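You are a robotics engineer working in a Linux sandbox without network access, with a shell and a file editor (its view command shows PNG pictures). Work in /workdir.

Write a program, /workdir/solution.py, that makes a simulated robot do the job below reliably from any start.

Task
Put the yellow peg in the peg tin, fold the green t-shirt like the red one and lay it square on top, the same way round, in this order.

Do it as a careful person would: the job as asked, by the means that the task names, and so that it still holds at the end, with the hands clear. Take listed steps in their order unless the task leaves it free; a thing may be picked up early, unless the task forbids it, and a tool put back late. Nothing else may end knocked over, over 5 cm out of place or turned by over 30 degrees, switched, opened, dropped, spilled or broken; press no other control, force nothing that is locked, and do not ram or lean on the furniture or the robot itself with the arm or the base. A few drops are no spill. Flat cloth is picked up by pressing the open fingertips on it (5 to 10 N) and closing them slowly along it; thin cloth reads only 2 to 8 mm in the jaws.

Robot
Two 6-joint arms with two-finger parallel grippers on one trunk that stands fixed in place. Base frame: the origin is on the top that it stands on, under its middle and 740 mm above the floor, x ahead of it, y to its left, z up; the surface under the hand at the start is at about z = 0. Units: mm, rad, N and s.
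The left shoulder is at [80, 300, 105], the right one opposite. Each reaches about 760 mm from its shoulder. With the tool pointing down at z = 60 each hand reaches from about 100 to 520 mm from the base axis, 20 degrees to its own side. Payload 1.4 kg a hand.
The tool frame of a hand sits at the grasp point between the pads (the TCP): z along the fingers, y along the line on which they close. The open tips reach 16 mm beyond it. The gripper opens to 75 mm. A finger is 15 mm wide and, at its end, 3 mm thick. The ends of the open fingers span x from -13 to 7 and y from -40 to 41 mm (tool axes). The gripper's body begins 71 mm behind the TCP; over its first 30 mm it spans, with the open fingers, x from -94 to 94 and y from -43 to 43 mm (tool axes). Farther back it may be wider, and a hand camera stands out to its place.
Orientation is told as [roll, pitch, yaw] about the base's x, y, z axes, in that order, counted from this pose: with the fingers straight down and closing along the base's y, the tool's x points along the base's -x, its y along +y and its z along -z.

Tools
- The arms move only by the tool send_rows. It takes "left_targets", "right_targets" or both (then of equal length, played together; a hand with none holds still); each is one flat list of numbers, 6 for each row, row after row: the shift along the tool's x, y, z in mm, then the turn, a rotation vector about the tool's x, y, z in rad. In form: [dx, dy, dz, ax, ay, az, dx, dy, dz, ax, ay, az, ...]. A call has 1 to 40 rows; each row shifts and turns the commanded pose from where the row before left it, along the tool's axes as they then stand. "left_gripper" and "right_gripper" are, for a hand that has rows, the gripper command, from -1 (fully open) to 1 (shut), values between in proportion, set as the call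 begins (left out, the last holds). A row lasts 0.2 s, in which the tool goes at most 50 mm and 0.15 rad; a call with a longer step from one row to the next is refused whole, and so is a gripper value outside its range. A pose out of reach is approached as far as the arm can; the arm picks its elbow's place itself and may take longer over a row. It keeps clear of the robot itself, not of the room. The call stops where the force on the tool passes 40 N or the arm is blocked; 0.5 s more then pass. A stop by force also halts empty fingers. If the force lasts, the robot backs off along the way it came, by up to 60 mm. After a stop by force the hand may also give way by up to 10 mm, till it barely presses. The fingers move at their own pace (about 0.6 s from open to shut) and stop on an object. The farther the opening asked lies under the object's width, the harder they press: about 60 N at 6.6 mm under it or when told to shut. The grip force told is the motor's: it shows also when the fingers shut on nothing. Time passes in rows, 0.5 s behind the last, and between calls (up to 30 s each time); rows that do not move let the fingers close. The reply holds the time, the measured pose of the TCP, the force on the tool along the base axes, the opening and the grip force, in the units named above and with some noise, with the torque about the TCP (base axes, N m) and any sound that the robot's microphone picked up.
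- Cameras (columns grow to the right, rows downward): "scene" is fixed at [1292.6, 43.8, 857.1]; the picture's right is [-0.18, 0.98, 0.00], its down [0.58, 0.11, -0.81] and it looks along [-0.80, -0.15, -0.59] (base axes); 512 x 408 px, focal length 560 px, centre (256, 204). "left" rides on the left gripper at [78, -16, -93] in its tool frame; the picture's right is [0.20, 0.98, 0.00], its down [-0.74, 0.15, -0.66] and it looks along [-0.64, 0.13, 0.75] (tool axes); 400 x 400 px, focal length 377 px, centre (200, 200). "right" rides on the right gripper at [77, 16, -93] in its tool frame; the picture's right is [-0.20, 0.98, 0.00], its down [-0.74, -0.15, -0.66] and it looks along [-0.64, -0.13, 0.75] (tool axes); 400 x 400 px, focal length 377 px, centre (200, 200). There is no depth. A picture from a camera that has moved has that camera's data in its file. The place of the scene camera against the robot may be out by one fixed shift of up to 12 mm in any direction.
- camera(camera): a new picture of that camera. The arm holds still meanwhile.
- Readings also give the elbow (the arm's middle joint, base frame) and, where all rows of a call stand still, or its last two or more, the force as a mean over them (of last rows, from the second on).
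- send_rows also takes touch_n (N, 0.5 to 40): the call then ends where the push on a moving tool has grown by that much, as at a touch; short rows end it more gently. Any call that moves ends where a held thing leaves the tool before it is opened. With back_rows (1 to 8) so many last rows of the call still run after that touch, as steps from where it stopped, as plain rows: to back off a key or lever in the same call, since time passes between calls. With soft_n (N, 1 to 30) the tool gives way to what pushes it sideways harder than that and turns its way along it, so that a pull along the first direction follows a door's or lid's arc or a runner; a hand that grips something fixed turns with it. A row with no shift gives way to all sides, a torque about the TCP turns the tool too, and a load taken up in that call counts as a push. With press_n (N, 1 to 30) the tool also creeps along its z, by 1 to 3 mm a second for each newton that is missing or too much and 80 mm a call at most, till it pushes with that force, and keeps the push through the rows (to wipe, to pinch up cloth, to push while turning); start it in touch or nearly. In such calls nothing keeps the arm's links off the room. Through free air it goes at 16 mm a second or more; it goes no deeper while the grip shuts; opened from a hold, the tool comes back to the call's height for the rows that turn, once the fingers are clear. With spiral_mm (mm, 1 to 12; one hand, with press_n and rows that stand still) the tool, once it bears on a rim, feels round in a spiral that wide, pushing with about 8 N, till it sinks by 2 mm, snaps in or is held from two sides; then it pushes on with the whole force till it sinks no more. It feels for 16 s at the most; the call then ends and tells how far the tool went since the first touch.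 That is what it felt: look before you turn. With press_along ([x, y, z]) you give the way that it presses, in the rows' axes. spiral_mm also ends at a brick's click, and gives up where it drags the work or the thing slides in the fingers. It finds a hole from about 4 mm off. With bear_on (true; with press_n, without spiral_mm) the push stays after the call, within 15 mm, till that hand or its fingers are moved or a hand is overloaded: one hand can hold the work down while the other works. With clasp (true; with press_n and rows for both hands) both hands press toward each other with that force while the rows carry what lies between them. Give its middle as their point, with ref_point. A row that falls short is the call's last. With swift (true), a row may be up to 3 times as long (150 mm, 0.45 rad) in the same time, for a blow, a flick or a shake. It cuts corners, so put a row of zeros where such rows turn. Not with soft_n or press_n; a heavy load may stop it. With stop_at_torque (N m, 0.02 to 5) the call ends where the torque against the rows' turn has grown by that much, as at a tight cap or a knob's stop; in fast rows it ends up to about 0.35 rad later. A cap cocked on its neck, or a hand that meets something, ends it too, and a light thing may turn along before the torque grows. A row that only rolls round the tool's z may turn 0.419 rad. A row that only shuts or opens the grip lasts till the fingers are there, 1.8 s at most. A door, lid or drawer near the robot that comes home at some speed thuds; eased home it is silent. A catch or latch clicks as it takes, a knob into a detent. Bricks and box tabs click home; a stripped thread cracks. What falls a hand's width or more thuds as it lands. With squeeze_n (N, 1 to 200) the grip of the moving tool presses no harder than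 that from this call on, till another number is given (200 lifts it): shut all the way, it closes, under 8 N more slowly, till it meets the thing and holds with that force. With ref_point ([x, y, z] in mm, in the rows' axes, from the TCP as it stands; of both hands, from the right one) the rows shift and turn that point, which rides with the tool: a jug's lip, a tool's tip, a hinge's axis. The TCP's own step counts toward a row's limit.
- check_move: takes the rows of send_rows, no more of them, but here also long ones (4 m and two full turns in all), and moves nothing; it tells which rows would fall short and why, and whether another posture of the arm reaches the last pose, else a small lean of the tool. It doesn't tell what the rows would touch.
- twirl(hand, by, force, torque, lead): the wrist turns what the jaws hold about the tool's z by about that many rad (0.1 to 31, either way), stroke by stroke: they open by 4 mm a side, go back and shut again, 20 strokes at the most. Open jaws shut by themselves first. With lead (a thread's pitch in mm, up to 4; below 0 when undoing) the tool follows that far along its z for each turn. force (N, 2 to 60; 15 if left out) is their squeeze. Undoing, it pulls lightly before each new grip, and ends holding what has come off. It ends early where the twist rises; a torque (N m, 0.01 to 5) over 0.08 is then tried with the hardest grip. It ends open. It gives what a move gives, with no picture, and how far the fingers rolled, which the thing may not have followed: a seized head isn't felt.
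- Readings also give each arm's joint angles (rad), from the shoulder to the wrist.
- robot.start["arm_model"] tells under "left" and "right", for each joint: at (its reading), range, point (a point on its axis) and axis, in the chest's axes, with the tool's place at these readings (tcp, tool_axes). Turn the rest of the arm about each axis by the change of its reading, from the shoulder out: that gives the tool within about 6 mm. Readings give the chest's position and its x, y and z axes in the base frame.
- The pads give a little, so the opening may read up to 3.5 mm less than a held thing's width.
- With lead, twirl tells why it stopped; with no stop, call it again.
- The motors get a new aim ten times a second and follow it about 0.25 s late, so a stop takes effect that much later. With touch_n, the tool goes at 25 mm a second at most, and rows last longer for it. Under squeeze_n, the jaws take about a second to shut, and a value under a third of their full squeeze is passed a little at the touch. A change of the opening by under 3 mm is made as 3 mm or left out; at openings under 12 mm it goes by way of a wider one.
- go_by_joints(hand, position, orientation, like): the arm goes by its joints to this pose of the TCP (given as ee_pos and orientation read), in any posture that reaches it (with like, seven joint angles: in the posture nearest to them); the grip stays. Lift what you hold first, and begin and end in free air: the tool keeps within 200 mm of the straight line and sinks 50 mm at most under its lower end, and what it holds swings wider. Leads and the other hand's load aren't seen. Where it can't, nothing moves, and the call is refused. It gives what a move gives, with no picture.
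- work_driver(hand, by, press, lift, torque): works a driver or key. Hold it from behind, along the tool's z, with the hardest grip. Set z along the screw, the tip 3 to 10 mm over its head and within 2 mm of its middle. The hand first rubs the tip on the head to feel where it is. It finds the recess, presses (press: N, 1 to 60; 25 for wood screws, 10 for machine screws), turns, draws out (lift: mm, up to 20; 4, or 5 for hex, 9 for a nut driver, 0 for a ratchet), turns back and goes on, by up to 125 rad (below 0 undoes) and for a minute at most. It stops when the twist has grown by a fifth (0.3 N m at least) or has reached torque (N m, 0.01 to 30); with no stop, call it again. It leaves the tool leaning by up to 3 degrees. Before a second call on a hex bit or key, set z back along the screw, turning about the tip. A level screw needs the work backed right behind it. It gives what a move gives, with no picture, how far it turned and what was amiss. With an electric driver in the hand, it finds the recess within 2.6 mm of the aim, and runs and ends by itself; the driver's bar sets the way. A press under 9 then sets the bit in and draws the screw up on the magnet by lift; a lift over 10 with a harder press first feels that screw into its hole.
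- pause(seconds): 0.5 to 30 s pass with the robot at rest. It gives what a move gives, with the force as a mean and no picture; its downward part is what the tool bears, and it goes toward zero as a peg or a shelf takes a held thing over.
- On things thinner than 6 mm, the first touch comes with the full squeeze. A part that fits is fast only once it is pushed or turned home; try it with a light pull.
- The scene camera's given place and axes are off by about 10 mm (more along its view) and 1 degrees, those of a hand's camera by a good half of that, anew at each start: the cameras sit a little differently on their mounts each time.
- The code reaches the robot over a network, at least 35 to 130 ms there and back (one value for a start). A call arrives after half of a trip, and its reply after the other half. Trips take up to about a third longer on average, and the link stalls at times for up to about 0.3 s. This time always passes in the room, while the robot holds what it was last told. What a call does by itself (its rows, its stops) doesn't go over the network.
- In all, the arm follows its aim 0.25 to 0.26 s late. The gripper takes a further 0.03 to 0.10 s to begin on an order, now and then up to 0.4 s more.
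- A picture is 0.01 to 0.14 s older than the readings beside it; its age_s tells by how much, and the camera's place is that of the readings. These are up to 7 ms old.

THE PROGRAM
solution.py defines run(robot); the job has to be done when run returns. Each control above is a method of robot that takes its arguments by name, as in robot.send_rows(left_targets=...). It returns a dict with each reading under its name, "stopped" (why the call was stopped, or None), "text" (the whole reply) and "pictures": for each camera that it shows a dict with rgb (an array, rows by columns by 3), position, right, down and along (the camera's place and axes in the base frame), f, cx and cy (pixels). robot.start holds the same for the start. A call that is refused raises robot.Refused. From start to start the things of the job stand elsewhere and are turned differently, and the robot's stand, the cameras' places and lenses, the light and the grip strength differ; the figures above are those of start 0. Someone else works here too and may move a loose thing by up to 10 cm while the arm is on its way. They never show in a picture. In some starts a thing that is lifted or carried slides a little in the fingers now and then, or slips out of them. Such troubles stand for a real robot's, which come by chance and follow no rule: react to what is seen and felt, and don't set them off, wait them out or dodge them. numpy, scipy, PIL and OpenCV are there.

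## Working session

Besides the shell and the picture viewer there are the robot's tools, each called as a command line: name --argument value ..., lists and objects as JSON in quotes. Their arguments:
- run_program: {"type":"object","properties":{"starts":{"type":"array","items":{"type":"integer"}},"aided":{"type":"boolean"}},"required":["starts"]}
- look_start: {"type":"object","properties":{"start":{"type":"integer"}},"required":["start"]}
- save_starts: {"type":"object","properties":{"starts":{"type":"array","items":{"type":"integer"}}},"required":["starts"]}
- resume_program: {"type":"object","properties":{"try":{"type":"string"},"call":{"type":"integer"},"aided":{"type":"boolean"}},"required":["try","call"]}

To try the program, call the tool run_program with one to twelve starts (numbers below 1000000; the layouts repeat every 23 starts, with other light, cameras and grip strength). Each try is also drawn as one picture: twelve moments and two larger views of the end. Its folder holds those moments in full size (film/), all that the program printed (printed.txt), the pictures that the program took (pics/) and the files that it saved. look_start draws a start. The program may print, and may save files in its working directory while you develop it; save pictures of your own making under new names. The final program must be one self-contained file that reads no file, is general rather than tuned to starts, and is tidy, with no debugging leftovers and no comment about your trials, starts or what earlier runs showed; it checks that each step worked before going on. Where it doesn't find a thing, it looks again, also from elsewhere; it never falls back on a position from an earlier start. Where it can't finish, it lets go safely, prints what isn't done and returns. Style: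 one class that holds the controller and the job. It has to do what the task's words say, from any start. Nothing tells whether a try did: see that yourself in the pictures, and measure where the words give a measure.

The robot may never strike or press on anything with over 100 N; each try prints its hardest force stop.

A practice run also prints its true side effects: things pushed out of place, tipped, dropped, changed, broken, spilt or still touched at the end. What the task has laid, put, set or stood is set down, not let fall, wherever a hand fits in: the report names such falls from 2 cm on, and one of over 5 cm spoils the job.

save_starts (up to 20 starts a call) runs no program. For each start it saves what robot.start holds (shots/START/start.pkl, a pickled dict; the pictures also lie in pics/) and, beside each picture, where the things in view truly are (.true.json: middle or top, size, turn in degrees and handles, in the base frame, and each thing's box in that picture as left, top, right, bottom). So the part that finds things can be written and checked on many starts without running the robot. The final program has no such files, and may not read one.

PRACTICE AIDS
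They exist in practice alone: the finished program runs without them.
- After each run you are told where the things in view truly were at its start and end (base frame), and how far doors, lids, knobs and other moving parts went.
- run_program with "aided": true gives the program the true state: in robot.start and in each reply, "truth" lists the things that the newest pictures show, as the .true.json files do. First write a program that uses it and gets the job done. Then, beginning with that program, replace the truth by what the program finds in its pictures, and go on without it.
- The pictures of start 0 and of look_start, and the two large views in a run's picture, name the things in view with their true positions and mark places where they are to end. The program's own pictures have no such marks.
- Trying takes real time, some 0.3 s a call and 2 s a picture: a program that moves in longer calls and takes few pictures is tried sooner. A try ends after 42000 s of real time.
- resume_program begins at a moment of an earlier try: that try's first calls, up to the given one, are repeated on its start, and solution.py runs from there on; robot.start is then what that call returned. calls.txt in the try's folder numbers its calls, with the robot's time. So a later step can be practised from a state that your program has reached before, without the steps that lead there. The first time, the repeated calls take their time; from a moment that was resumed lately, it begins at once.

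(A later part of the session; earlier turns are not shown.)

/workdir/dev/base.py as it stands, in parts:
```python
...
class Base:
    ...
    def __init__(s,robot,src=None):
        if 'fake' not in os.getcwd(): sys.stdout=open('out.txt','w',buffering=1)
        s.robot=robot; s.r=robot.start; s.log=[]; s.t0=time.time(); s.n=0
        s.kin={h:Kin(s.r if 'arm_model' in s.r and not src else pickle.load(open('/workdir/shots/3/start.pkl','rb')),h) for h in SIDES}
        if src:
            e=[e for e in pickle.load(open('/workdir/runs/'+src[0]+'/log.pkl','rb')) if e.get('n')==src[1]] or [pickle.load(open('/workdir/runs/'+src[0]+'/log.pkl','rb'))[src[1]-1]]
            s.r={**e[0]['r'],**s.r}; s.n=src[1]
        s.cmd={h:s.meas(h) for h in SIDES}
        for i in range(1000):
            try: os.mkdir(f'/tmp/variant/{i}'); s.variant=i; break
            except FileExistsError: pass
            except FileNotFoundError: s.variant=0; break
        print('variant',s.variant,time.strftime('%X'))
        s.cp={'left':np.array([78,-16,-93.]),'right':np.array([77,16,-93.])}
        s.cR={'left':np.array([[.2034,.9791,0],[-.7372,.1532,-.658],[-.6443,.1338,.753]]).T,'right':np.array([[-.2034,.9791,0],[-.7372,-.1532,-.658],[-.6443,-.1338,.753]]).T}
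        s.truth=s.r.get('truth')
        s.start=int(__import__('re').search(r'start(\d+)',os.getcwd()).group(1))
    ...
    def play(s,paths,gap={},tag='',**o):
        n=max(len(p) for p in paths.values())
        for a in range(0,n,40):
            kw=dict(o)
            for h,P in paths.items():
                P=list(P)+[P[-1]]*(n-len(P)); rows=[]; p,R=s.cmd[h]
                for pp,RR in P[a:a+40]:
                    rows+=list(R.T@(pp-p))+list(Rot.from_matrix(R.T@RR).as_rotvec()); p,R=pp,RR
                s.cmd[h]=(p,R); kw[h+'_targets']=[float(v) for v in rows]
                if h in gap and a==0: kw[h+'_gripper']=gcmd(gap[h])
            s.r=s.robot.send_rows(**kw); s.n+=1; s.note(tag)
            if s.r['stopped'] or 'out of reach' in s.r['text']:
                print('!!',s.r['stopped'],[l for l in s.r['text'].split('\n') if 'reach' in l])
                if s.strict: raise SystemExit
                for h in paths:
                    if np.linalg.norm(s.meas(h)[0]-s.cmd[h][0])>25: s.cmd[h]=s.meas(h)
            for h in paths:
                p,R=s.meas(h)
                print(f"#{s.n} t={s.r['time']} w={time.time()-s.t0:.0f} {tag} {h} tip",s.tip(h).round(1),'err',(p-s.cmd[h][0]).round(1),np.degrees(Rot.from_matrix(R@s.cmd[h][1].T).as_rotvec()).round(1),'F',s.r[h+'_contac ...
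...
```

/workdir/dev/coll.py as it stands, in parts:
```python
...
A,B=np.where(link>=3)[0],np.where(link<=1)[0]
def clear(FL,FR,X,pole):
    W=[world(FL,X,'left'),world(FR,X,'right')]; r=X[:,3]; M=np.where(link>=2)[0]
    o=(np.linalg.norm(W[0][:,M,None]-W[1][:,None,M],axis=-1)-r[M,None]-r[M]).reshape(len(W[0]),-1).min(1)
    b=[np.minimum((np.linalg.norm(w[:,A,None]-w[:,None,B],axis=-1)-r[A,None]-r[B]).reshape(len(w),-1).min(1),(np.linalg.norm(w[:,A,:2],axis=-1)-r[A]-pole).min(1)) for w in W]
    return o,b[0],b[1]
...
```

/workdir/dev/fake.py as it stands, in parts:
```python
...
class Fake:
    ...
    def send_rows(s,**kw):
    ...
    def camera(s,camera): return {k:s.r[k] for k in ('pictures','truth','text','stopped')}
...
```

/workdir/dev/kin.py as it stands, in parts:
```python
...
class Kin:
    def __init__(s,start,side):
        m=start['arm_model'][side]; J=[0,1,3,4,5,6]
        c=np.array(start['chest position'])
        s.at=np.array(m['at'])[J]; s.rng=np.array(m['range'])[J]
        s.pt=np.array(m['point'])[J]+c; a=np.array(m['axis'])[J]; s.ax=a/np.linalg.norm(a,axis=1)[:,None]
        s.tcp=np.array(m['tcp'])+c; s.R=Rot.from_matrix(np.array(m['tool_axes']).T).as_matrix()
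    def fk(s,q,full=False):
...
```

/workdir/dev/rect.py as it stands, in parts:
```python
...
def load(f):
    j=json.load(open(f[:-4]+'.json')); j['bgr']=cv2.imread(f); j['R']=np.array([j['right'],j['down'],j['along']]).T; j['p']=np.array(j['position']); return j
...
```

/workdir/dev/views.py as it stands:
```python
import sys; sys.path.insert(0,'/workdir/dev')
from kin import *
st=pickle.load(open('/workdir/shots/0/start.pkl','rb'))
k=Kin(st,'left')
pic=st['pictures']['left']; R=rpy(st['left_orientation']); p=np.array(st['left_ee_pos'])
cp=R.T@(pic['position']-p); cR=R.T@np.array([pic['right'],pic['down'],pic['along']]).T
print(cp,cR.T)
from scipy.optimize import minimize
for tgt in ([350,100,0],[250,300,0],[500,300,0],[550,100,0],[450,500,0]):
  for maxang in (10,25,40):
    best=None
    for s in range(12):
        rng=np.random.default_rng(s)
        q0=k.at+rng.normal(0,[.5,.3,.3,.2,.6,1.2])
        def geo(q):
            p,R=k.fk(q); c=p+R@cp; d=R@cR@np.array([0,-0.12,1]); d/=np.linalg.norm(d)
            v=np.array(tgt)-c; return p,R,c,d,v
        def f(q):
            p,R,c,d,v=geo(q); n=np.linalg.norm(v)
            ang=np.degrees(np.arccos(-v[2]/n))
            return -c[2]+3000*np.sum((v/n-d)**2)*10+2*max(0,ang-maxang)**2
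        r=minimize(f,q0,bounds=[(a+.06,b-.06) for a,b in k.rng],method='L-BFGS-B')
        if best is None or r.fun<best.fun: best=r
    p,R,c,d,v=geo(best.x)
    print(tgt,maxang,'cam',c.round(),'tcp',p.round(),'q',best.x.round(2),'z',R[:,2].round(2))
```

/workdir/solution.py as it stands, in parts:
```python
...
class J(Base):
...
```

```bash
cd /workdir; cat > dev/job.py <<'E'
"""Put the yellow peg in its tin, fold the green t-shirt and lay it on the red one.

Lengths are in mm and headings in degrees. A place is (x, y, heading); (u, v)
are the coordinates along that heading and to its left. A shirt's heading runs
from its collar to its other end.

The arms and their cameras are first calibrated on the outline of the flat
shirt. Its sides are then folded in, its collar end is folded over to the hem,
and the packet is turned on the table and drawn up onto the pile.
"""
from types import SimpleNamespace

import cv2
import numpy as np
from scipy.ndimage import map_coordinates
from scipy.optimize import least_squares, minimize
from scipy.spatial.transform import Rotation

HANDS = ("left", "right")
SIDE = {"left": 1, "right": -1}
JOINTS = [0, 1, 3, 4, 5, 6]
DOWN = np.diag([-1.0, 1.0, -1.0])
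TIP = np.array([-3.0, 0.0, 16.0])
OPEN = 75

# Spread of an arm's errors: joint offsets, camera turn, camera shift, hand shift.
ERROR_SPREAD = np.r_[np.radians([0.5, 0.5, 0.6, 2.3, 1.3, 1.5] + [0.4] * 3), [3.5] * 3, [3.0] * 3]

# The open fingers in the right hand's picture.
FINGERS = (
    [(0, 232), (55, 170), (60, 155), (112, 152), (124, 190), (134, 280), (130, 352),
     (215, 360), (228, 400), (0, 400)],
    [(278, 118), (338, 114), (400, 168), (400, 400), (345, 400), (343, 325), (312, 315),
     (298, 220), (278, 155)],
)

# The part of the table that is searched, as a grid.
CELL = 2.0
TABLE_X = np.arange(0, 740, CELL)
TABLE_Y = np.arange(-520, 780, CELL)

# Half the outline of the flat shirt, from the middle of its neck, and the things' sizes.
HALF_SHIRT = np.array([
    (0, 0), (-2.2, 20.9), (-4.5, 31.1), (-8.6, 42.9), (-16.5, 53.5), (-6.7, 63.9), (-2.2, 72.6),
    (33.8, 162.6), (84.4, 249.3), (96.8, 260), (186.7, 203.5), (169.5, 166), (434.5, 166),
])
SHIRT = np.vstack([HALF_SHIRT, HALF_SHIRT[:0:-1] * (1, -1)])
SHIRT_LENGTH = 434.5
SLEEVE_GRIP = (137, 222)
FOLDED = np.array([222.0, 184.0])
PEG = np.array([90.0, 16.0])
TIN = np.array([135.0, 110.0])
TIN_RIM, TIN_FLOOR = 35, 4


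def wrap(angle, period=360):
    return (angle + period / 2) % period - period / 2


def turning(heading):
    c, s = np.cos(np.radians(heading)), np.sin(np.radians(heading))
    return np.array([[c, s], [-s, c]])


def spot(place, uv):
    """Table coordinates of points given in a place's own."""
    return place[:2] + np.asarray(uv, float) @ turning(place[2])


def local(place, xy):
    """A place's own coordinates of points on the table."""
    return (np.asarray(xy, float) - place[:2]) @ turning(place[2]).T


def bearing(vector):
    return np.degrees(np.arctan2(vector[1], vector[0]))


def rectangle(size):
    return np.array([(1, 1), (-1, 1), (-1, -1), (1, -1)]) * size / 2


def about(axis, angle):
    x, y, z = axis
    cross = np.array([[0, -z, y], [z, 0, -x], [-y, x, 0]])
    return np.eye(3) + np.sin(angle) * cross + (1 - np.cos(angle)) * cross @ cross


def attitude(yaw, lean=0, tilt=0):
    """Tool axes: fingers leaning toward the yaw, and tilted about it toward its right."""
    return Rotation.from_euler("ZXY", [yaw, -tilt, -lean], degrees=True).as_matrix() @ DOWN


def arch(start, end, peak, count):
    """Points on the half ellipse from start (left out) to end."""
    start, end = np.array(start, float), np.array(end, float)
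    angles = np.linspace(0, np.pi, count + 1)[1:]
    points = start + np.outer((1 - np.cos(angles)) / 2, end - start)
    points[:, 2] += (peak - points[:, 2]) * np.sin(angles)
    return list(points)


def filled(polygon, half, cell):
    """A square mask, reaching `half` from the origin, that is 1 inside the polygon."""
    middle = int(half / cell)
    mask = np.zeros((2 * middle + 1,) * 2, np.uint8)
    corners = np.round((polygon[:, ::-1] / cell + middle) * 16).astype(np.int32)
    return cv2.fillPoly(mask, [corners], 1, shift=4)


def colours(rgb):
    """Masks of the things' colours, by ratios that bear changes of the light."""
    r, g, b = np.moveaxis(np.log(cv2.GaussianBlur(rgb, (0, 0), 0.8) + 4), -1, 0)
    greenness = 2 * g - r - b
    return {
        "green": (r - g < -0.15) & (greenness > 0.3),
        "red": (r - g > 0.55) & (greenness < -0.35),
        "yellow": (r - b > 0.6) & (greenness > 0.35),
        "grey": (r - b < 0.3) & (abs(greenness) < 0.15),
    }


def green_edges(rgb):
    """Pixels (column, row) where green cloth borders on something reddish, such as wood."""
    blurred = cv2.GaussianBlur(rgb, (0, 0), 0.7)
    excess = blurred[..., 1] - blurred[..., 0]
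    share = excess / (blurred[..., 1] + blurred[..., 0] + 10)
    points = []
    for axis, a, b in ((0, excess[:-1], excess[1:]), (1, excess[:, :-1], excess[:, 1:])):
        crossing = (a > 0) != (b > 0)
        found = np.argwhere(crossing).astype(float)
        found[:, axis] += a[crossing] / (a - b)[crossing]
        points.append(found)
    points = np.vstack(points).T
    slopes = np.gradient(cv2.GaussianBlur(excess, (0, 0), 1.2))
    inward = np.array([map_coordinates(slope, points, order=1) for slope in slopes])
    inward /= np.linalg.norm(inward, axis=0) + 1e-9
    inside, near, far = (map_coordinates(share, points + k * inward, order=1) for k in (3, -3, -5))
    return points.T[(inside > 0.06) & (near < -0.05) & (far < -0.05), ::-1]


class Job:
    """The controller of both arms and the job that it does with them."""

    def __init__(self, robot):
        self.robot = robot
        self.readings = robot.start
        self.arms = {hand: self.model_arm(hand) for hand in HANDS}
        for hand in HANDS:
            self.take_readings_as_command(hand)
        inside = filled(SHIRT, 600, 0.5)
        self.shirt_field = 0.5 * (cv2.distanceTransform(1 - inside, cv2.DIST_L2, 0)
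                                  - cv2.distanceTransform(inside, cv2.DIST_L2, 0))
        self.cloth = self.size = self.tin = self.pile = None

    # ------------------------------------------------------------ the arms' model

    def model_arm(self, hand):
        start = self.robot.start
        given, chest = start["arm_model"][hand], np.array(start["chest position"])
        points = np.array(given["point"])[JOINTS] + chest
        axes = np.array(given["axis"])[JOINTS]
        axes /= np.linalg.norm(axes, axis=1)[:, None]
        tcp = np.array(given["tcp"]) + chest
        tool = Rotation.from_matrix(np.array(given["tool_axes"]).T).as_matrix()
        wrist = points[4] + axes[4] * ((points[5] - points[4]) @ axes[4])
        picture = start["pictures"][hand]
        arm = SimpleNamespace(
            at=np.array(given["at"])[JOINTS], limits=np.array(given["range"])[JOINTS],
            points=points, axes=axes, tcp=tcp, tool=tool, base=points[0, :2],
            wrist_to_tcp=tool.T @ (tcp - wrist),
            links=np.linalg.norm(np.diff([*points[1:4], wrist], axis=0), axis=1),
            sign=np.sign([axes[0, 2], 1, 1, 1, -axes[4] @ tool[:, 0], -axes[5] @ tool[:, 2]]),
            lens=tool.T @ (picture["position"] - tcp),
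            lens_axes=tool.T @ np.array([picture[k] for k in ("right", "down", "along")]).T,
            error=np.zeros(len(ERROR_SPREAD)), shift=np.zeros(3))
        arm.zero = arm.at - arm.sign * self.link_angles(arm, tcp, tool)[0]
        arm.home = arm.zero + arm.sign * self.link_angles(arm, (400, arm.base[1], 100), DOWN)[0]
        return arm

    @staticmethod
    def forward(arm, joints):
        """The TCP and the tool's axes that the joint angles give."""
        turn, shift = np.eye(3), np.zeros(3)
        for point, axis, angle in zip(arm.points, arm.axes, joints - arm.at):
            step = about(axis, angle)
            shift = shift + turn @ (point - step @ point)
            turn = turn @ step
        return turn @ arm.tcp + shift, turn @ arm.tool

    @staticmethod
    def link_angles(arm, tcp, tool):
        """The angles between the links for a pose, and how much more the arm could stretch."""
        upper, fore, last = arm.links
        wrist = tcp - tool @ arm.wrist_to_tcp
        out = wrist[:2] - arm.base
        swing = np.arctan2(out[1], out[0])
        m = about((0, 0, 1), -swing) @ tool @ DOWN
        pitch = np.arctan2(m[0, 2], m[2, 2])
        x = np.hypot(*out) - np.hypot(*(arm.points[1, :2] - arm.base)) + last * np.sin(pitch)
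        z = wrist[2] - arm.points[1, 2] + last * np.cos(pitch)
        bend = np.arccos(np.clip((x * x + z * z - upper ** 2 - fore ** 2) / (2 * upper * fore), -1, 1))
        rise = np.arctan2(x, z) - np.arctan2(fore * np.sin(bend), upper + fore * np.cos(bend))
        angles = [swing, rise, bend, pitch - rise - bend,
                  -np.arcsin(np.clip(m[1, 2], -1, 1)), np.arctan2(m[1, 0], m[1, 1])]
        return np.array(angles), upper + fore - np.hypot(x, z)

    def set_error(self, hand, error):
        arm = self.arms[hand]
        arm.error = error
        arm.shift = (self.forward(arm, arm.home)[0] + error[12:]
                     - self.forward(arm, arm.home + error[:6])[0])

    def true_pose(self, hand, joints):
        arm = self.arms[hand]
        tcp, tool = self.forward(arm, joints + arm.error[:6])
        return tcp + arm.shift, tool

    def solve(self, hand, tip, tool):
        """Joint angles that truly put the fingertips there, and their margin to the limits."""
        arm = self.arms[hand]
        angles, spare = self.link_angles(arm, tip - tool @ TIP - arm.shift, tool)
        joints = arm.zero + arm.sign * angles - arm.error[:6]
        return joints, min(*(joints - arm.limits[:, 0]), *(arm.limits[:, 1] - joints),
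                           spare / 100 - 0.02)

    def reach(self, hand, xy, z, tool):
        """Joint angles for a pose, leaning outward where it is far and inward near the base."""
        out = xy - self.arms[hand].base
        radius = np.hypot(*out)
        axis = np.array([out[1], -out[0], 0]) / radius
        for lean in np.arange(min(0, 0.3 * (radius - 230)), 70):
            joints, margin = self.solve(hand, np.r_[xy, z], about(axis, np.radians(lean)) @ tool)
            if margin > 0.07:
                return joints
        raise RuntimeError(f"the {hand} hand can't reach {np.round(np.r_[xy, z])}")

    def facing(self, hand, xy, heading):
        """That heading or its opposite, whichever points away from the arm's base."""
        outward = bearing(xy - self.arms[hand].base)
        return outward + wrap(heading - outward, 180)

    def joints(self, hand):
        return np.array(self.readings[f"{hand}_joint angles"])[JOINTS]

    def tip(self, hand, joints=None):
        tcp, tool = self.true_pose(hand, self.joints(hand) if joints is None else joints)
        return tcp + tool @ TIP

    def gap(self, hand):
        return self.readings[f"{hand}_finger_gap"]

    # ------------------------------------------------------------ moving

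    def take_readings_as_command(self, hand):
        arm = self.arms[hand]
        arm.aim = self.joints(hand)
        arm.command = self.forward(arm, arm.aim)

    def rows_to(self, hand, goal, count):
        """`count` rows from the command to the goal's joint angles, and the pose they end in."""
        arm = self.arms[hand]
        tcp, tool = arm.command
        rows = []
        for joints in np.linspace(arm.aim, goal, count + 1)[1:]:
            next_tcp, next_tool = self.forward(arm, joints)
            rows.append(np.r_[tool.T @ (next_tcp - tcp),
                              Rotation.from_matrix(tool.T @ next_tool).as_rotvec()])
            tcp, tool = next_tcp, next_tool
        return np.array(rows), (tcp, tool)

    def move(self, paths, gap=None, step=46, turn=0.14, **options):
        """Lead hands together through their lists of joint angles; False if stopped short."""
        rows = {hand: [] for hand in paths}
        for goals in zip(*paths.values()):
            count, excess = 1, np.inf
            while excess > 1:
                legs = {hand: self.rows_to(hand, goal, count) for hand, goal in zip(paths, goals)}
                excess = max((np.linalg.norm(leg.reshape(-1, 2, 3), axis=2) / (step, turn)).max()
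                             for leg, _ in legs.values())
                count = int(count * excess) + 1
            for (hand, (leg, pose)), goal in zip(legs.items(), goals):
                rows[hand] += leg.tolist()
                self.arms[hand].aim, self.arms[hand].command = goal, pose
        for first in range(0, max(map(len, rows.values())), 40):
            call = dict(options)
            for hand in paths:
                call[f"{hand}_targets"] = sum(rows[hand][first:first + 40], [])
                if gap is not None:
                    call[f"{hand}_gripper"] = 1 - 2 * gap / OPEN
            self.readings = self.robot.send_rows(**call)
            if self.readings["stopped"] or "out of reach" in self.readings["text"]:
                for hand in paths:
                    self.take_readings_as_command(hand)
                return False
        return True

    def travel(self, hand, goal, gap=OPEN):
        """Go through free air, on a way that is no lower than its ends."""
        for _ in range(2):
            start = self.arms[hand].aim
            floor = min(self.tip(hand, start)[2], self.tip(hand, goal)[2], 130) - 5
            shares = np.linspace(0, 1, 9)[1:, None]
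            for raised in np.arange(0, 0.6, 0.1):
                way = start + shares * (goal - start)
                way[:, 1] -= raised * np.sin(np.pi * shares[:, 0])
                if min(self.tip(hand, joints)[2] for joints in way) > floor:
                    break
            if self.move({hand: list(way) if raised else [goal]}, gap):
                return
        raise RuntimeError(f"the {hand} arm is blocked on its way")

    def rise(self, hand, z, gap=None):
        """Take the load off the hand where it stands and lift it straight up."""
        here, tip = self.joints(hand), self.tip(hand)
        tool = self.true_pose(hand, here)[1]
        heights = np.linspace(tip[2], max(z, tip[2]), 4)[1:]
        self.move({hand: [here] + [self.reach(hand, tip[:2], h, tool) for h in heights]}, gap)

    def overview(self, hand, target, roll, slant):
        """Joint angles from which the hand's camera sees the target from as high as it can."""
        arm = self.arms[hand]
        sight = arm.lens_axes @ (0, -0.15, 1) / np.hypot(0.15, 1)

        def cost(joints):
            tcp, tool = self.true_pose(hand, joints)
            lens = tcp + tool @ arm.lens
            ray = np.r_[target, 0] - lens
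            ray /= np.linalg.norm(ray)
            return (-lens[2] + 30000 * np.sum((ray - tool @ sight) ** 2)
                    + 2 * max(0, np.degrees(np.arccos(-ray[2])) - slant) ** 2)

        swing = np.radians(bearing(target - arm.base))
        guess = [-swing - 0.45 * roll, -0.2, 1.3, 1.45, 1.57 - 0.6 * roll, 2.0 * roll]
        return minimize(cost, guess, bounds=arm.limits + (0.08, -0.08), options={"maxiter": 60}).x

    def park(self, hand):
        self.travel(hand, self.overview(hand, np.array([410.0, SIDE[hand] * 420]), -1, 25))

    # ------------------------------------------------------------ seeing

    def look(self, hand):
        """Take a picture with the hand's camera."""
        picture = self.robot.camera(camera=hand)["pictures"][hand]
        joints = self.joints(hand)
        tcp, tool = self.forward(self.arms[hand], joints)
        rgb = picture["rgb"].astype(np.float32)
        shot = SimpleNamespace(
            hand=hand, joints=joints, focal=picture["f"], colours=colours(rgb),
            centre=np.array([picture["cx"], picture["cy"]]) - 0.5,
            lens=tool.T @ (picture["position"] - tcp),
            axes=tool.T @ np.array([picture[k] for k in ("right", "down", "along")]).T)
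        hidden = [np.array(finger, np.int32) for finger in FINGERS]
        if self.gap(hand) < OPEN - 10:
            hidden = [cv2.convexHull(np.vstack(hidden))]
        shot.clear = cv2.fillPoly(np.ones(rgb.shape[:2], np.float32), hidden, 0)[:, ::-SIDE[hand]]
        edges = green_edges(rgb)
        edges = edges[shot.clear[edges[:, 1].astype(int), edges[:, 0].astype(int)] > 0]
        edges = edges[self.rays(shot, edges)[1][:, 2] < -0.35]
        shot.edges = edges[self.on_plane(shot, edges, 0)[:, 0] < TABLE_X[-1]]
        return shot

    def look_from_above(self, hand, target, roll, slant):
        self.travel(hand, self.overview(hand, np.array(target, float), roll, slant))
        return self.look(hand)

    def look_from_near(self, hand, xy, z, yaw):
        self.travel(hand, self.reach(hand, xy, z, attitude(yaw)))
        return self.look(hand)

    def survey(self, hand, target, slant, find, name):
        """Look at a part of the table from one side after another till `find` has a result."""
        shots = []
        for offset in ((0, 0), (80, 0), (0, SIDE[hand] * 110), (-80, 0), (0, -SIDE[hand] * 110)):
            for roll in (SIDE[hand], -SIDE[hand]):
                shots.append(self.look_from_above(hand, np.add(target, offset), roll, slant))
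                found = find(shots[-2:])
                if found is not None:
                    return found
        raise RuntimeError(f"can't make out {name}")

    def camera_pose(self, shot):
        error = self.arms[shot.hand].error
        tcp, tool = self.true_pose(shot.hand, shot.joints)
        return (tcp + tool @ (shot.lens + error[9:12]),
                tool @ Rotation.from_rotvec(error[6:9]).as_matrix() @ shot.axes)

    def rays(self, shot, pixels):
        lens, axes = self.camera_pose(shot)
        return lens, np.c_[(pixels - shot.centre) / shot.focal, np.ones(len(pixels))] @ axes.T

    def on_plane(self, shot, pixels, z):
        lens, rays = self.rays(shot, pixels)
        return lens[:2] + rays[:, :2] * (z - lens[2]) / rays[:, 2:]

    def evidence(self, shots, colour, z):
        """A map of the table: 1 where the colour shows at that height, -1 where not, 0 unseen."""
        x, y = np.meshgrid(TABLE_X, TABLE_Y, indexing="ij")
        total = np.zeros(x.shape, np.float32)
        for shot in shots:
            lens, axes = self.camera_pose(shot)
            seen = (np.dstack([x, y, np.full(x.shape, z)]) - lens) @ axes
            pixels = shot.centre + shot.focal * seen[..., :2] / np.maximum(seen[..., 2:], 1)
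            votes = np.where(shot.colours[colour], shot.clear, -shot.clear)
            total += cv2.remap(votes, pixels.astype(np.float32), None, cv2.INTER_LINEAR)
        return np.clip(total, -1, 1)

    @staticmethod
    def match(evidence, outline, headings, near=None, within=0):
        """The place where an outline fits a map best, and how well: 1 if all seen and perfect."""
        half = np.linalg.norm(outline, axis=1).max() + 14
        allowed = np.ones(evidence.shape, bool)
        if near is not None:
            allowed = np.hypot(TABLE_X[:, None] - near[0], TABLE_Y - near[1]) <= within
        best = (None, -np.inf)
        for heading in headings:
            inside = filled(outline @ turning(heading), half, CELL).astype(np.float32)
            rim = cv2.dilate(inside, cv2.getStructuringElement(cv2.MORPH_ELLIPSE, (13, 13))) - inside
            kernel = (inside / inside.sum() - rim / rim.sum()) / 2
            score = cv2.filter2D(evidence, -1, kernel, borderType=cv2.BORDER_CONSTANT)
            i, j = np.unravel_index(np.where(allowed, score, -1).argmax(), score.shape)
            if score[i, j] > best[1]:
                best = (np.array([TABLE_X[i], TABLE_Y[j], heading]), float(score[i, j]))
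        return best

    @staticmethod
    def sample(evidence, place, size):
        """A map's values over a rectangle at a place, as rows along its heading."""
        u, v = np.meshgrid(*(np.linspace(-0.5, 0.5, 21) * side for side in size), indexing="ij")
        cells = (spot(place, np.dstack([u, v])) - (TABLE_X[0], TABLE_Y[0])) / CELL
        return map_coordinates(evidence, np.moveaxis(cells, -1, 0), order=1)

    def off_shirt(self, place, points):
        """How far points lie outside the outline of the flat shirt."""
        cells = 2 * local(place, points).T + len(self.shirt_field) // 2
        return map_coordinates(self.shirt_field, cells, order=1, mode="nearest")

    def find_shirt(self, shots, outline=SHIRT):
        """The rough place of the shirt's neck."""
        middle = (SHIRT_LENGTH / 2, 0)
        place, score = self.match(self.evidence(shots, "green", 3), outline - middle, range(-30, 31, 2))
        return np.r_[spot(place, np.negative(middle)), place[2]] if score > 0.35 else None

    def find_folded(self, shots, size, heading, z):
        """The place and the size of the folded shirt, once all four of its sides are seen."""
        place, score = self.match(self.evidence(shots, "green", z), rectangle(size),
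                                  heading + np.arange(-30, 31, 3))
        points = np.vstack([self.on_plane(shot, shot.edges, z) for shot in shots])

        def misfit(box):
            outside = np.max(abs(local(box, points)) - box[3:] / 2, axis=1)
            return np.r_[outside, 0.2 * (box[3:] - size)]

        if score < 0.4:
            return None
        box = np.r_[place, size]
        for scale in (10, 3):
            box = least_squares(misfit, box, loss="cauchy", f_scale=scale).x
        uv = local(box, points)
        sides = (np.c_[uv, -uv] - np.tile(box[3:] / 2, 2))[abs(misfit(box)[:-2]) < 5].argmax(axis=1)
        return (box[:3], box[3:]) if np.bincount(sides, minlength=4).min() >= 20 else None

    def find_pile(self, shots):
        """The red shirt's place; its print lies at the end away from the collar."""
        evidence = self.evidence(shots, "red", 32)
        outline = rectangle(FOLDED - (0, 6))
        place, score = self.match(evidence, outline, range(-90, 90, 6))
        if score < 0.65:
            return None
        place = self.match(evidence, outline, place[2] + np.arange(-5, 6))[0]
        printed = np.mean(self.sample(evidence, place, FOLDED - 30) < -0.5, axis=1)
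        return place + (0, 0, 180 * (printed[:10].sum() > printed[11:].sum()))

    def find_peg(self, shots, least=0.6):
        place, score = self.match(self.evidence(shots, "yellow", 10), rectangle(PEG), range(0, 180, 4))
        return place if score > least else None

    def find_tin(self, shots):
        """The tin's place and, in it, a free place for the peg beside the others."""
        evidence = self.evidence(shots, "grey", TIN_RIM / 2)
        place, score = self.match(evidence, rectangle(TIN + 4), range(0, 180, 3))
        if score < 0.55:
            return None
        slots = [np.r_[spot(place, (0, v)), place[2]] for v in (-21, 21)]
        return place, max(slots, key=lambda slot: self.sample(evidence, slot, (90, 36)).mean())

    def measure_cloth(self, z=12):
        """Look where the folded shirt lies now, and how large it is."""
        self.cloth, self.size = self.survey(
            "left", self.cloth[:2], 40,
            lambda shots: self.find_folded(shots, self.size, self.cloth[2], z), "the folded shirt")

    def measure_pile(self):
        target = (400, 490) if self.pile is None else self.pile[:2]
        self.pile = self.survey("left", target, 25, self.find_pile, "the red shirt")

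    # ------------------------------------------------------------ calibration

    def fit_arms(self, shots):
        """Fit the arms' errors and the shirt's place to the outline; the worst picture's misfit."""
        shots = [shot for shot in shots if len(shot.edges) > 20]
        edges = [shot.edges[::max(1, len(shot.edges) // 150)] for shot in shots]
        spread = np.r_[50, 50, 10, ERROR_SPREAD, ERROR_SPREAD]
        centre = np.r_[self.cloth, np.zeros(2 * len(ERROR_SPREAD))]

        def distances(x):
            self.cloth, *errors = np.split(centre + x * spread, [3, 3 + len(ERROR_SPREAD)])
            for hand, error in zip(HANDS, errors):
                self.set_error(hand, error)
            return [self.off_shirt(self.cloth, self.on_plane(shot, pixels, 3))
                    for shot, pixels in zip(shots, edges)]

        def misfit(x, scale, weight):
            d = np.concatenate(distances(x))
            return np.r_[weight * np.sign(d) * np.sqrt(np.log1p((d / scale) ** 2)), x]

        x = np.zeros(len(spread))
        for stage in ((20, 0.5), (6, 0.5), (2, 0.25)):
            x = least_squares(misfit, x, args=stage, max_nfev=12).x
        return max((np.median(abs(d)) for d in distances(x)), default=np.inf)

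    def calibrate(self):
        for _ in range(2):
            for hand in HANDS:
                self.park(hand)
            self.cloth = self.survey("right", (400, 90), 48, self.find_shirt, "the green shirt")
            shots = []
            for hand in reversed(HANDS):
                side = SIDE[hand]
                for roll in (side, -side):
                    shots.append(self.look_from_above(hand, spot(self.cloth, (260, 0)), roll, 48))
                self.fit_arms(shots)
                for grip, yaw in (((200, 130), -90), (SLEEVE_GRIP, 0)):
                    xy = spot(self.cloth, np.multiply(grip, (1, side)))
                    shots.append(self.look_from_near(hand, xy, 122, self.cloth[2] + side * yaw))
                self.park(hand)
            if self.fit_arms(shots) < 4:
                return
        raise RuntimeError("the pictures don't agree on the outline of the green shirt")

    # ------------------------------------------------------------ the peg

    def put_peg_in_tin(self):
        def find_both(shots):
            peg, tin = self.find_peg(shots), self.find_tin(shots)
            return None if peg is None or tin is None else (peg, *tin)

        target = (440, -240)
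        for tries_left in range(4, -1, -1):
            peg, self.tin, slot = self.survey("right", target, 25, find_both, "the peg and its tin")
            if np.all(abs(local(self.tin, spot(peg, [(-40, 0), (40, 0)]))) < TIN / 2):
                self.park("right")
                return
            hold = self.pick_peg(peg) if tries_left else None
            if hold is not None:
                self.set_peg_down(slot, *hold)
            self.rise("right", 110)
            target = self.tin[:2] if hold is not None else (self.tin[:2] + peg[:2]) / 2
        raise RuntimeError("the yellow peg is not in the tin")

    def pick_peg(self, peg):
        """Take the peg by its middle; the hand's yaw, lean and height at the grip, or None."""
        hand = "right"
        for z, back, least in ((105, 45, 0.55), (45, 15, 0.45)):
            yaw = self.facing(hand, peg[:2], peg[2])
            shot = self.look_from_near(hand, spot(np.r_[peg[:2], yaw], (-back, 0)), z, yaw)
            seen = self.find_peg([shot], least)
            if seen is None or np.hypot(*(seen - peg)[:2]) > 25:
                return None
            peg = seen if z > 100 else peg
        tool = self.true_pose(hand, self.reach(hand, peg[:2], 4, attitude(yaw)))[1]
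        z = 3 + 8 * abs(tool[2, 1])
        self.move({hand: [self.reach(hand, peg[:2], h, tool) for h in (40, 26, 26)]}, 42, step=15)
        xy = 2 * peg[:2] - self.tip(hand)[:2]
        if not self.move({hand: [self.reach(hand, xy, z, tool)] * 2}, step=8):
            return None
        self.move({hand: [self.arms[hand].aim] * 6}, 0, squeeze_n=30)
        if not 9 < self.gap(hand) < 23:
            self.move({hand: [self.arms[hand].aim] * 2}, 42, squeeze_n=200)
            return None
        along = self.true_pose(hand, self.joints(hand))[1][:2, 2] @ turning(yaw)[0]
        return yaw, np.degrees(np.arcsin(along)), self.tip(hand)[2]

    def set_peg_down(self, slot, yaw, lean, height):
        """Carry the peg low and level to its place in the tin and let go on the floor of it."""
        hand = "right"
        high, here = height + TIN_RIM + 11, np.r_[self.tip(hand)[:2], yaw]

        def pose(place, z):
            return self.reach(hand, place[:2], z, attitude(place[2], lean))

        slot = np.r_[slot[:2], self.facing(hand, slot[:2], slot[2])]
        before = np.r_[spot(slot, (-25, 0)), slot[2]]
        self.rise(hand, high)
        if self.gap(hand) > 9 and self.move(
                {hand: [pose(place, high) for place in np.linspace(here, before, 6)]}, step=30):
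            grey = self.evidence([self.look(hand)], "grey", TIN_RIM / 2)
            outline = rectangle(TIN + 4)
            expected = self.match(grey, outline, [self.tin[2]], self.tin, 10)[1]
            best = self.match(grey, outline, self.tin[2] + np.arange(-30, 31, 5), self.tin, 120)[1]
            if expected > max(0.1, 0.7 * best):
                self.move({hand: [pose(slot, high)] * 2}, step=15)
                slot[:2] += slot[:2] - self.tip(hand)[:2]
                self.move({hand: [pose(slot, height + TIN_FLOOR - 1)] * 2}, step=10)
            else:
                self.move({hand: [pose(place, high) for place in np.linspace(before, here, 6)]}, step=30)
                self.move({hand: [pose(here, height)] * 2}, step=10)
        self.move({hand: [self.arms[hand].aim] * 3}, 28, squeeze_n=200)

    # ------------------------------------------------------------ the shirt

    def pinch(self, hands, pose, opening, depth):
        """Press open fingertips on the cloth and close them along it; where they touched it."""
        for z in (depth, depth - 4, depth - 8):
            self.move({hand: [pose(hand, z + 24), pose(hand, z)] for hand in hands}, opening, step=13)
            touched = [self.tip(hand)[:2] for hand in hands]
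            self.move({hand: [pose(hand, z - 0.2 * k) for k in range(1, 5)] for hand in hands}, 0)
            if min(self.gap(hand) for hand in hands) > 1.2:
                return touched
            self.move({hand: [pose(hand, z + k) for k in (10, 12, 14, 45)] for hand in hands}, opening)
        raise RuntimeError("the fingers get no hold of the green shirt")

    def locate_sleeve(self, hand, first):
        """Fit the shirt's place to its unfolded part; how far out its other side lies."""
        side = SIDE[hand]
        outline = SHIRT.copy()
        if not first:
            outline[:, 1] = side * np.maximum(side * outline[:, 1], -FOLDED[1] / 2)

        def find(shots):
            place = self.find_shirt(shots, outline)
            return None if place is None else (place, shots)

        def fit(shots):
            points = np.vstack([self.on_plane(shot, shot.edges, 3) for shot in shots])
            flat = points[side * local(self.cloth, points)[:, 1] > (-300 if first else -55)]
            for scale in (8, 2):
                self.cloth = least_squares(self.off_shirt, self.cloth, args=(flat,),
                                           loss="cauchy", f_scale=scale).x
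            return local(self.cloth, points) * (1, side)

        for _ in range(3):
            self.cloth, shots = self.survey(hand, spot(self.cloth, (240, 0)), 48, find, "the green shirt")
            fit(shots)
            grip = spot(self.cloth, np.multiply(SLEEVE_GRIP, (1, side)))
            near = self.look_from_near(hand, grip, 122, self.cloth[2])
            misfit = abs(self.off_shirt(self.cloth, self.on_plane(near, near.edges, 3)))
            if len(misfit) > 20 and np.median(misfit) < 10:
                u, v = fit(shots + [near]).T
                far_side = v[(u > 60) & (u < 410) & (v < -55)]
                return -np.median(far_side) if len(far_side) else FOLDED[1] / 2
        raise RuntimeError(f"the {hand} sleeve is not where it should be")

    def fold_side(self, hand, first):
        """Carry a sleeve over the shirt's back, so that the whole side folds in behind it."""
        side = SIDE[hand]
        other_line = self.locate_sleeve(hand, first)
        line = FOLDED[1] / 2 + 2
        if not first:
            line += np.clip(line - other_line, -8, 8)

        def pose(u, v, z):
            return self.reach(hand, spot(self.cloth, (u, side * v)), z, attitude(self.cloth[2]))

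        self.travel(hand, pose(*SLEEVE_GRIP, 50), 40)
        touched, = self.pinch([hand], lambda _, z: pose(*SLEEVE_GRIP, z), 40, -8)
        u, v = local(self.cloth, touched) * (1, side)
        end_u, end_v = u - 17, 2 * line - v + 24
        way = [(*SLEEVE_GRIP, 14)] + arch((*SLEEVE_GRIP, 14), (end_u, end_v, 16), 58, 6)
        if not self.move({hand: [pose(*point) for point in way]}, step=140, turn=0.42, swift=True):
            raise RuntimeError(f"the {hand} sleeve slipped from the fingers")
        away = ((3, 17), (9, 17), (25, 18), (45, 22), (60, 35), (65, 70))
        self.move({hand: [pose(end_u, end_v - on, z) for on, z in away]}, 18)
        self.rise(hand, 110)
        self.park(hand)

    def slide(self, route, grip, yaw, depth):
        """Press the open left fingertips on the cloth and lead it over the table through places."""
        hand, start = "left", self.cloth

        def pose(place, z):
            return self.reach(hand, spot(place, grip), z, attitude(yaw + place[2] - start[2]))

        self.travel(hand, pose(start, 75))
        self.move({hand: [pose(start, depth + 32), pose(start, depth)]}, step=15)
        places = [place for a, b in zip([start] + route, route) for place in np.linspace(a, b, 7)[1:]]
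        if self.move({hand: [pose(place, depth) for place in places]}, step=25):
            lag = np.r_[spot(route[-1], grip) - self.tip(hand)[:2], 0]
            self.move({hand: [pose(route[-1] + lag, depth)] * 2}, step=15)
        self.rise(hand, 80)
        self.cloth = route[-1]
        self.measure_cloth()

    def tin_edge(self):
        """How far the tin reaches to the left."""
        return spot(self.tin, rectangle(TIN))[:, 1].max()

    def centre_strip(self):
        """Slide the shirt, its sides folded in, to where both hands reach both of its ends."""
        self.cloth = np.r_[spot(self.cloth, (SHIRT_LENGTH / 2, 0)), self.cloth[2]]
        self.size = np.array([SHIRT_LENGTH, FOLDED[1]])
        self.measure_cloth()
        for _ in range(4):
            lowest = max(25, self.tin_edge() + 115)
            goal = np.array([155 + SHIRT_LENGTH / 2, np.clip(self.cloth[1], lowest, max(lowest, 55)), 0])
            if np.all(abs(goal - self.cloth) < (10, 15, 5)):
                return
            way = local(self.cloth, goal[:2])
            grip = way / max(abs(way) / (120, 40))
            yaw = self.facing("left", spot(self.cloth, grip), bearing(goal - self.cloth))
            self.slide([goal], grip, yaw, -6)
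        raise RuntimeError("the green shirt can't be slid into the reach of both hands")

    def fold_across(self):
        """Carry both shoulders over to the hem, which turns the collar and the print up."""
        neck = np.r_[spot(self.cloth, (self.size[0] / 2 - SHIRT_LENGTH, 0)), self.cloth[2]]
        grip_u, grip_v = 12, 68

        def pose(hand, u, v, z):
            yaw = neck[2] - SIDE[hand] * np.interp(u, (0, 200), (100, 90))
            return self.reach(hand, spot(neck, (u, SIDE[hand] * v)), z, attitude(yaw, 28))

        def together(points, gap=None):
            return self.move({hand: [pose(hand, *point) for point in points] for hand in HANDS}, gap)

        for hand in HANDS:
            self.travel(hand, pose(hand, grip_u + 70, grip_v + 30, 70), 46)
        together([(grip_u, grip_v, 50)])
        touched = self.pinch(HANDS, lambda hand, z: pose(hand, grip_u, grip_v, z), 46, -4)
        end = SHIRT_LENGTH + 2 - local(neck, touched)[:, 0].mean()
        if not together([(grip_u, grip_v, 16)] + arch((grip_u, grip_v, 14), (end, grip_v, 22), 90, 15)):
            raise RuntimeError("the shoulders slipped from the fingers")
        away = ((3, 22), (9, 22), (25, 23), (40, 33), (45, 70))
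        together([(end + on, grip_v, z) for on, z in away] + [(end, grip_v + 90, 90)], 20)
        self.park("right")
        self.cloth = np.r_[spot(neck, (SHIRT_LENGTH - FOLDED[0] / 2 + 15, 0)), neck[2] + 180]
        self.size = FOLDED
        self.measure_cloth()

    def turn_packet(self):
        """Slide the packet to a free part of the table and turn it to the pile's heading."""
        self.measure_pile()
        pile_edge = spot(self.pile, rectangle(FOLDED))[:, 1].min()
        free = np.array([400, min(max(150, self.tin_edge() + 170), pile_edge - 165)])
        turn = 1.08 * wrap(self.pile[2] - self.cloth[2])
        yaw = bearing((free + self.cloth[:2]) / 2 - self.arms["left"].base) - turn / 2
        self.slide([np.r_[free, self.cloth[2] + share * turn] for share in (0.1, 1)], (0, 0), yaw, -2)

    def bring_beside_pile(self):
        """Slide the packet to the pile's right, in line with it."""
        for _ in range(4):
            self.measure_pile()
            across = np.r_[self.pile[:2], wrap(self.pile[2], 180)]
            turn = wrap(self.pile[2] - self.cloth[2])
            along, aside = local(across, self.cloth[:2])
            if abs(along) < 14 and abs(aside + 225) < 14 and abs(turn) < 3.5:
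                return
            goal = np.r_[spot(across, (0, -225)), self.cloth[2] + 1.08 * turn]
            yaw = bearing(goal[:2] - self.arms["left"].base) - turn
            if abs(wrap(yaw - bearing(self.cloth[:2] - self.arms["left"].base))) > 100:
                yaw = self.facing("left", self.cloth[:2], yaw)
            self.slide([goal], (0, 0), yaw, -2)
        raise RuntimeError("the folded shirt can't be lined up with the pile")

    def draw_onto_pile(self):
        """Pinch the packet's edge next to the pile, lift it over the pile and lay it down."""
        hand, opening = "left", 56
        across = np.r_[self.pile[:2], wrap(self.pile[2], 180)]
        packet = np.r_[self.cloth[:2], wrap(self.cloth[2], 180)]
        grip = spot(packet, (0, self.size[1] / 2 - 12))
        grip_u, grip_v = local(across, grip)
        end = self.size[1] / 2 - 28
        way = [(grip_v + 10, 35), (-115, 130), (-60, 148), (-15, 170), (10, 165), (35, 140),
               (end - 5, 100), (end, 58)]
        away = [(end + on, 58 + up) for on, up in ((3, 0), (10, 0), (25, 2), (35, 14), (35, 54))]

        def tilted(tip, heading, lean, most, least=-40):
            for tilt in range(most, least, -1):
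                joints, margin = self.solve(hand, tip, attitude(heading, lean, tilt))
                if margin > 0.06:
                    return joints
            return None

        def over_pile(v, z, lean, least=-40):
            u = np.interp(v, (grip_v, -60), (grip_u, 0))
            return tilted(np.r_[spot(across, (u, v)), z], across[2], lean, 15 if v < -100 else 10, least)

        def at_grip(_, z):
            return tilted(np.r_[grip, z + 7], packet[2], lean, 15)

        lean = next((lean for lean in range(0, 50, 2)
                     if all(over_pile(*point, lean, -5) is not None for point in way + away)), None)
        if lean is None:
            raise RuntimeError("the pile is out of reach")
        self.travel(hand, at_grip(hand, 75), opening)
        self.pinch([hand], at_grip, opening, -10)
        if not self.move({hand: [over_pile(*point, lean) for point in way]}, step=33):
            raise RuntimeError("the folded shirt slipped from the fingers")
        self.move({hand: [over_pile(*point, lean) for point in away]}, 30)
        self.rise(hand, 140)
        self.cloth = self.pile

    def check_pile(self):
        self.measure_cloth(z=55)
        off = np.abs(local(self.pile, spot(self.cloth, rectangle(self.size))) - rectangle(FOLDED)).max()
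        if off > 25:
            raise RuntimeError(f"the green shirt lies {off:.0f} mm off the red one")

    # ------------------------------------------------------------ the job

    def steps(self):
        return [
            ("looking over the table", self.calibrate),
            ("putting the peg in the tin", self.put_peg_in_tin),
            ("folding the right side", lambda: self.fold_side("right", True)),
            ("folding the left side", lambda: self.fold_side("left", False)),
            ("centring the shirt", self.centre_strip),
            ("folding the shirt across", self.fold_across),
            ("turning the shirt", self.turn_packet),
            ("lining the shirt up with the pile", self.bring_beside_pile),
            ("laying the shirt on the pile", self.draw_onto_pile),
            ("checking the pile", self.check_pile),
        ]

    def withdraw(self):
        """Let go of what is still held and lift the hands clear."""
        for hand in HANDS:
            try:
                if self.tip(hand)[2] < 120:
                    self.move({hand: [self.joints(hand)] * 3}, max(30, min(OPEN, self.gap(hand))))
                    self.rise(hand, 130)
                self.park(hand)
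            except (RuntimeError, self.robot.Refused) as trouble:
                print(f"The {hand} hand could not withdraw: {trouble}.")

    def run(self):
        steps = self.steps()
        try:
            while steps:
                steps[0][1]()
                steps.pop(0)
        except (RuntimeError, self.robot.Refused) as trouble:
            print(f"Stopped: {trouble}. Not done: {', '.join(name for name, _ in steps)}.")
        else:
            print("The peg is in the tin and the green shirt lies folded on the red one.")
        self.withdraw()


def run(robot):
    Job(robot).run()
E
python3 -c "import ast;ast.parse(open('/workdir/dev/job.py').read())"; wc dev/job.py; cat runs/022_start299/pics/002_left.json; cat runs/022_start299/calls.txt | head -5; sed -n 1,40p dev/views.py | head -5
```

```text
  850  4824 41128 dev/job.py
{"position": [207.3, 433.2, 446.8], "right": [0.9042, -0.1823, 0.3861], "down": [-0.1898, -0.9817, -0.0192], "along": [0.3824, -0.0559, -0.9223], "f": 376.9, "cx": 200.0, "cy": 200.0, "age_s": 0.044}1 3.8 s send_rows
2 3.9 s camera
3 8.5 s send_rows
4 8.6 s camera
5 8.6 s camera
import sys; sys.path.insert(0,'/workdir/dev')
from kin import *
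st=pickle.load(open('/workdir/shots/0/start.pkl','rb'))
k=Kin(st,'left')
pic=st['pictures']['left']; R=rpy(st['left_orientation']); p=np.array(st['left_ee_pos'])
```

```bash
cd /workdir; cat > dev/dry.py <<'E'
"""dry run of job.py: kinematics, self-collision model and a flat-colour renderer"""
import sys,pickle,time,numpy as np,cv2
sys.path.insert(0,'/workdir/dev')
import job as J, coll
from fake import Fake
from kin import Rot
from matplotlib.path import Path
E
python3 -c "import matplotlib" 2>&1; cat > dev/dry.py <<'E'
"""dry run of job.py: kinematics, self-collision model and a flat-colour renderer"""
import sys,pickle,time,numpy as np,cv2
sys.path.insert(0,'/workdir/dev')
import job as J, coll
from fake import Fake
from kin import Rot
LAY=pickle.load(open('/workdir/dev/layouts.pkl','rb'))
class Dry(J.Job):
    def __init__(s,robot,n):
        super().__init__(robot); L=LAY[n%23]; g=L['green t-shirt']; c=np.array(g['own_corners'])[:2,:2].mean(0); o=np.array(g['neck'][:2])
        P=lambda k,d=0:np.r_[L[k]['centre'][:2],L[k]['yaw']+d]
        s.w=dict(shirt=np.r_[o,J.bearing(c-o)],out=J.SHIRT.copy(),peg=P('yellow peg'),tin=P('peg tin',-90),pile=P('folded red t-shirt',-90),z=3); robot.camera=s.render; s.stage=''; s.looks=0; s.low={}
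    def render(s,camera):
        a=s.arms[camera]; p,R=s.forward(a,s.joints(camera)); c=p+R@a.lens; A=R@a.lens_axes; im=np.zeros((400,400,3),'u1'); im[:]=(170,130,100); w=s.w; s.looks+=1
        def draw(poly,z,col):
            Q=np.vstack([np.linspace(a,b,20) for a,b in zip(poly,np.roll(poly,-1,0))]); Q=(np.c_[Q,np.full(len(Q),z)]-c)@A; Q=Q[Q[:,2]>20]
            if len(Q)>2: cv2.fillPoly(im,[((Q[:,:2]/Q[:,2:]*377+199.5)*16).astype('i4')],col,shift=4)
        draw(J.spot(w['pile'],J.rectangle(np.array([222,178]))),32,(160,70,70)); draw(J.spot(w['pile'],J.rectangle(np.array([70,90]))+[60,0]),32,(220,215,200))
        if s.stage in 'folding the shirt across,turning the shirt,lining the shirt up with the pile,checking the pile,centring the shirt'.split(','): draw(J.spot(s.cloth,J.rectangle(s.size)),55 if s.stage[:2]=='ch' else 12,(60,110,70))
        else: draw(J.spot(w['shirt'],w['out']),3,(60,110,70))
        draw(J.spot(w['tin'],J.rectangle(J.TIN+4)),18,(120,120,120)); draw(J.spot(w['tin'],J.rectangle(np.array([90,34]))+[0,-28]),18,(170,130,100)); draw(J.spot(w['peg'],J.rectangle(J.PEG)),10,(200,170,40))
        return dict(pictures={camera:dict(rgb=im,position=c,right=A[:,0],down=A[:,1],along=A[:,2],f=377.,cx=200,cy=200)})
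    def gap(s,h): g=super().gap(h); return 15 if g<5 and 'peg' in s.stage else g
    def set_peg_down(s,slot,*a): super().set_peg_down(slot,*a); s.w['peg']=slot
    def fold_side(s,h,first):
        super().fold_side(h,first); sg=J.SIDE[h]; o=s.w['out']; o[:,1]=sg*np.minimum(sg*o[:,1],94); s.w['shirt'][1]+=20*sg
    def move(s,paths,*a,**k):
        n=len(s.robot.trace); r=super().move(paths,*a,**k)
        return r
    def steps(s):
        def wrap(n,f):
            def g():
                s.stage=n; t=time.time(); s.robot.tag=n; f(); print(f'  {n}: t={s.readings["time"]} cpu={time.time()-t:.1f} looks={s.looks}') if V else 0
            return n,g
        return [wrap(*x) for x in super().steps()]
import fake
V='-v' in sys.argv
for a in sys.argv[1:]:
    if a=='-v': continue
    n=int(a); r=Fake(n); r.tag=''; seen={}
    def pr(*x,r=r,seen=seen):
        k=(r.tag,x[0]); v=min(x[-1]) if 'near' in x[0] else -x[3]
        if k not in seen or v<seen[k][0]: seen[k]=(v,x[1:],r.r['left_ee_pos'],r.r['right_ee_pos'])
    fake.print=pr; print('==',n); j=Dry(r,n); j.run(); print('  time',r.r['time'],'looks',j.looks)
    for k,v in seen.items(): print('  ',k,v[1],np.round(v[2]),np.round(v[3]))
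E
timeout 570 python3 dev/dry.py -v 3 2>&1 | tail -30
```

```text
Traceback (most recent call last):
  File "<string>", line 1, in <module>
    import matplotlib
ModuleNotFoundError: No module named 'matplotlib'
== 3
  looking over the table: t=56.4 cpu=3.0 looks=9
  putting the peg in the tin: t=84.6 cpu=2.3 looks=14
  folding the right side: t=106.2 cpu=0.3 looks=16
  folding the left side: t=129.4 cpu=0.3 looks=18
  centring the shirt: t=148.6 cpu=0.4 looks=20
  folding the shirt across: t=174.8 cpu=0.2 looks=21
  turning the shirt: t=200.0 cpu=0.4 looks=23
  lining the shirt up with the pile: t=219.2 cpu=0.6 looks=26
  laying the shirt on the pile: t=233.6 cpu=0.0 looks=26
  checking the pile: t=237.8 cpu=0.1 looks=27
The peg is in the tin and the green shirt lies folded on the red one.
  time 246.4 looks 27
```

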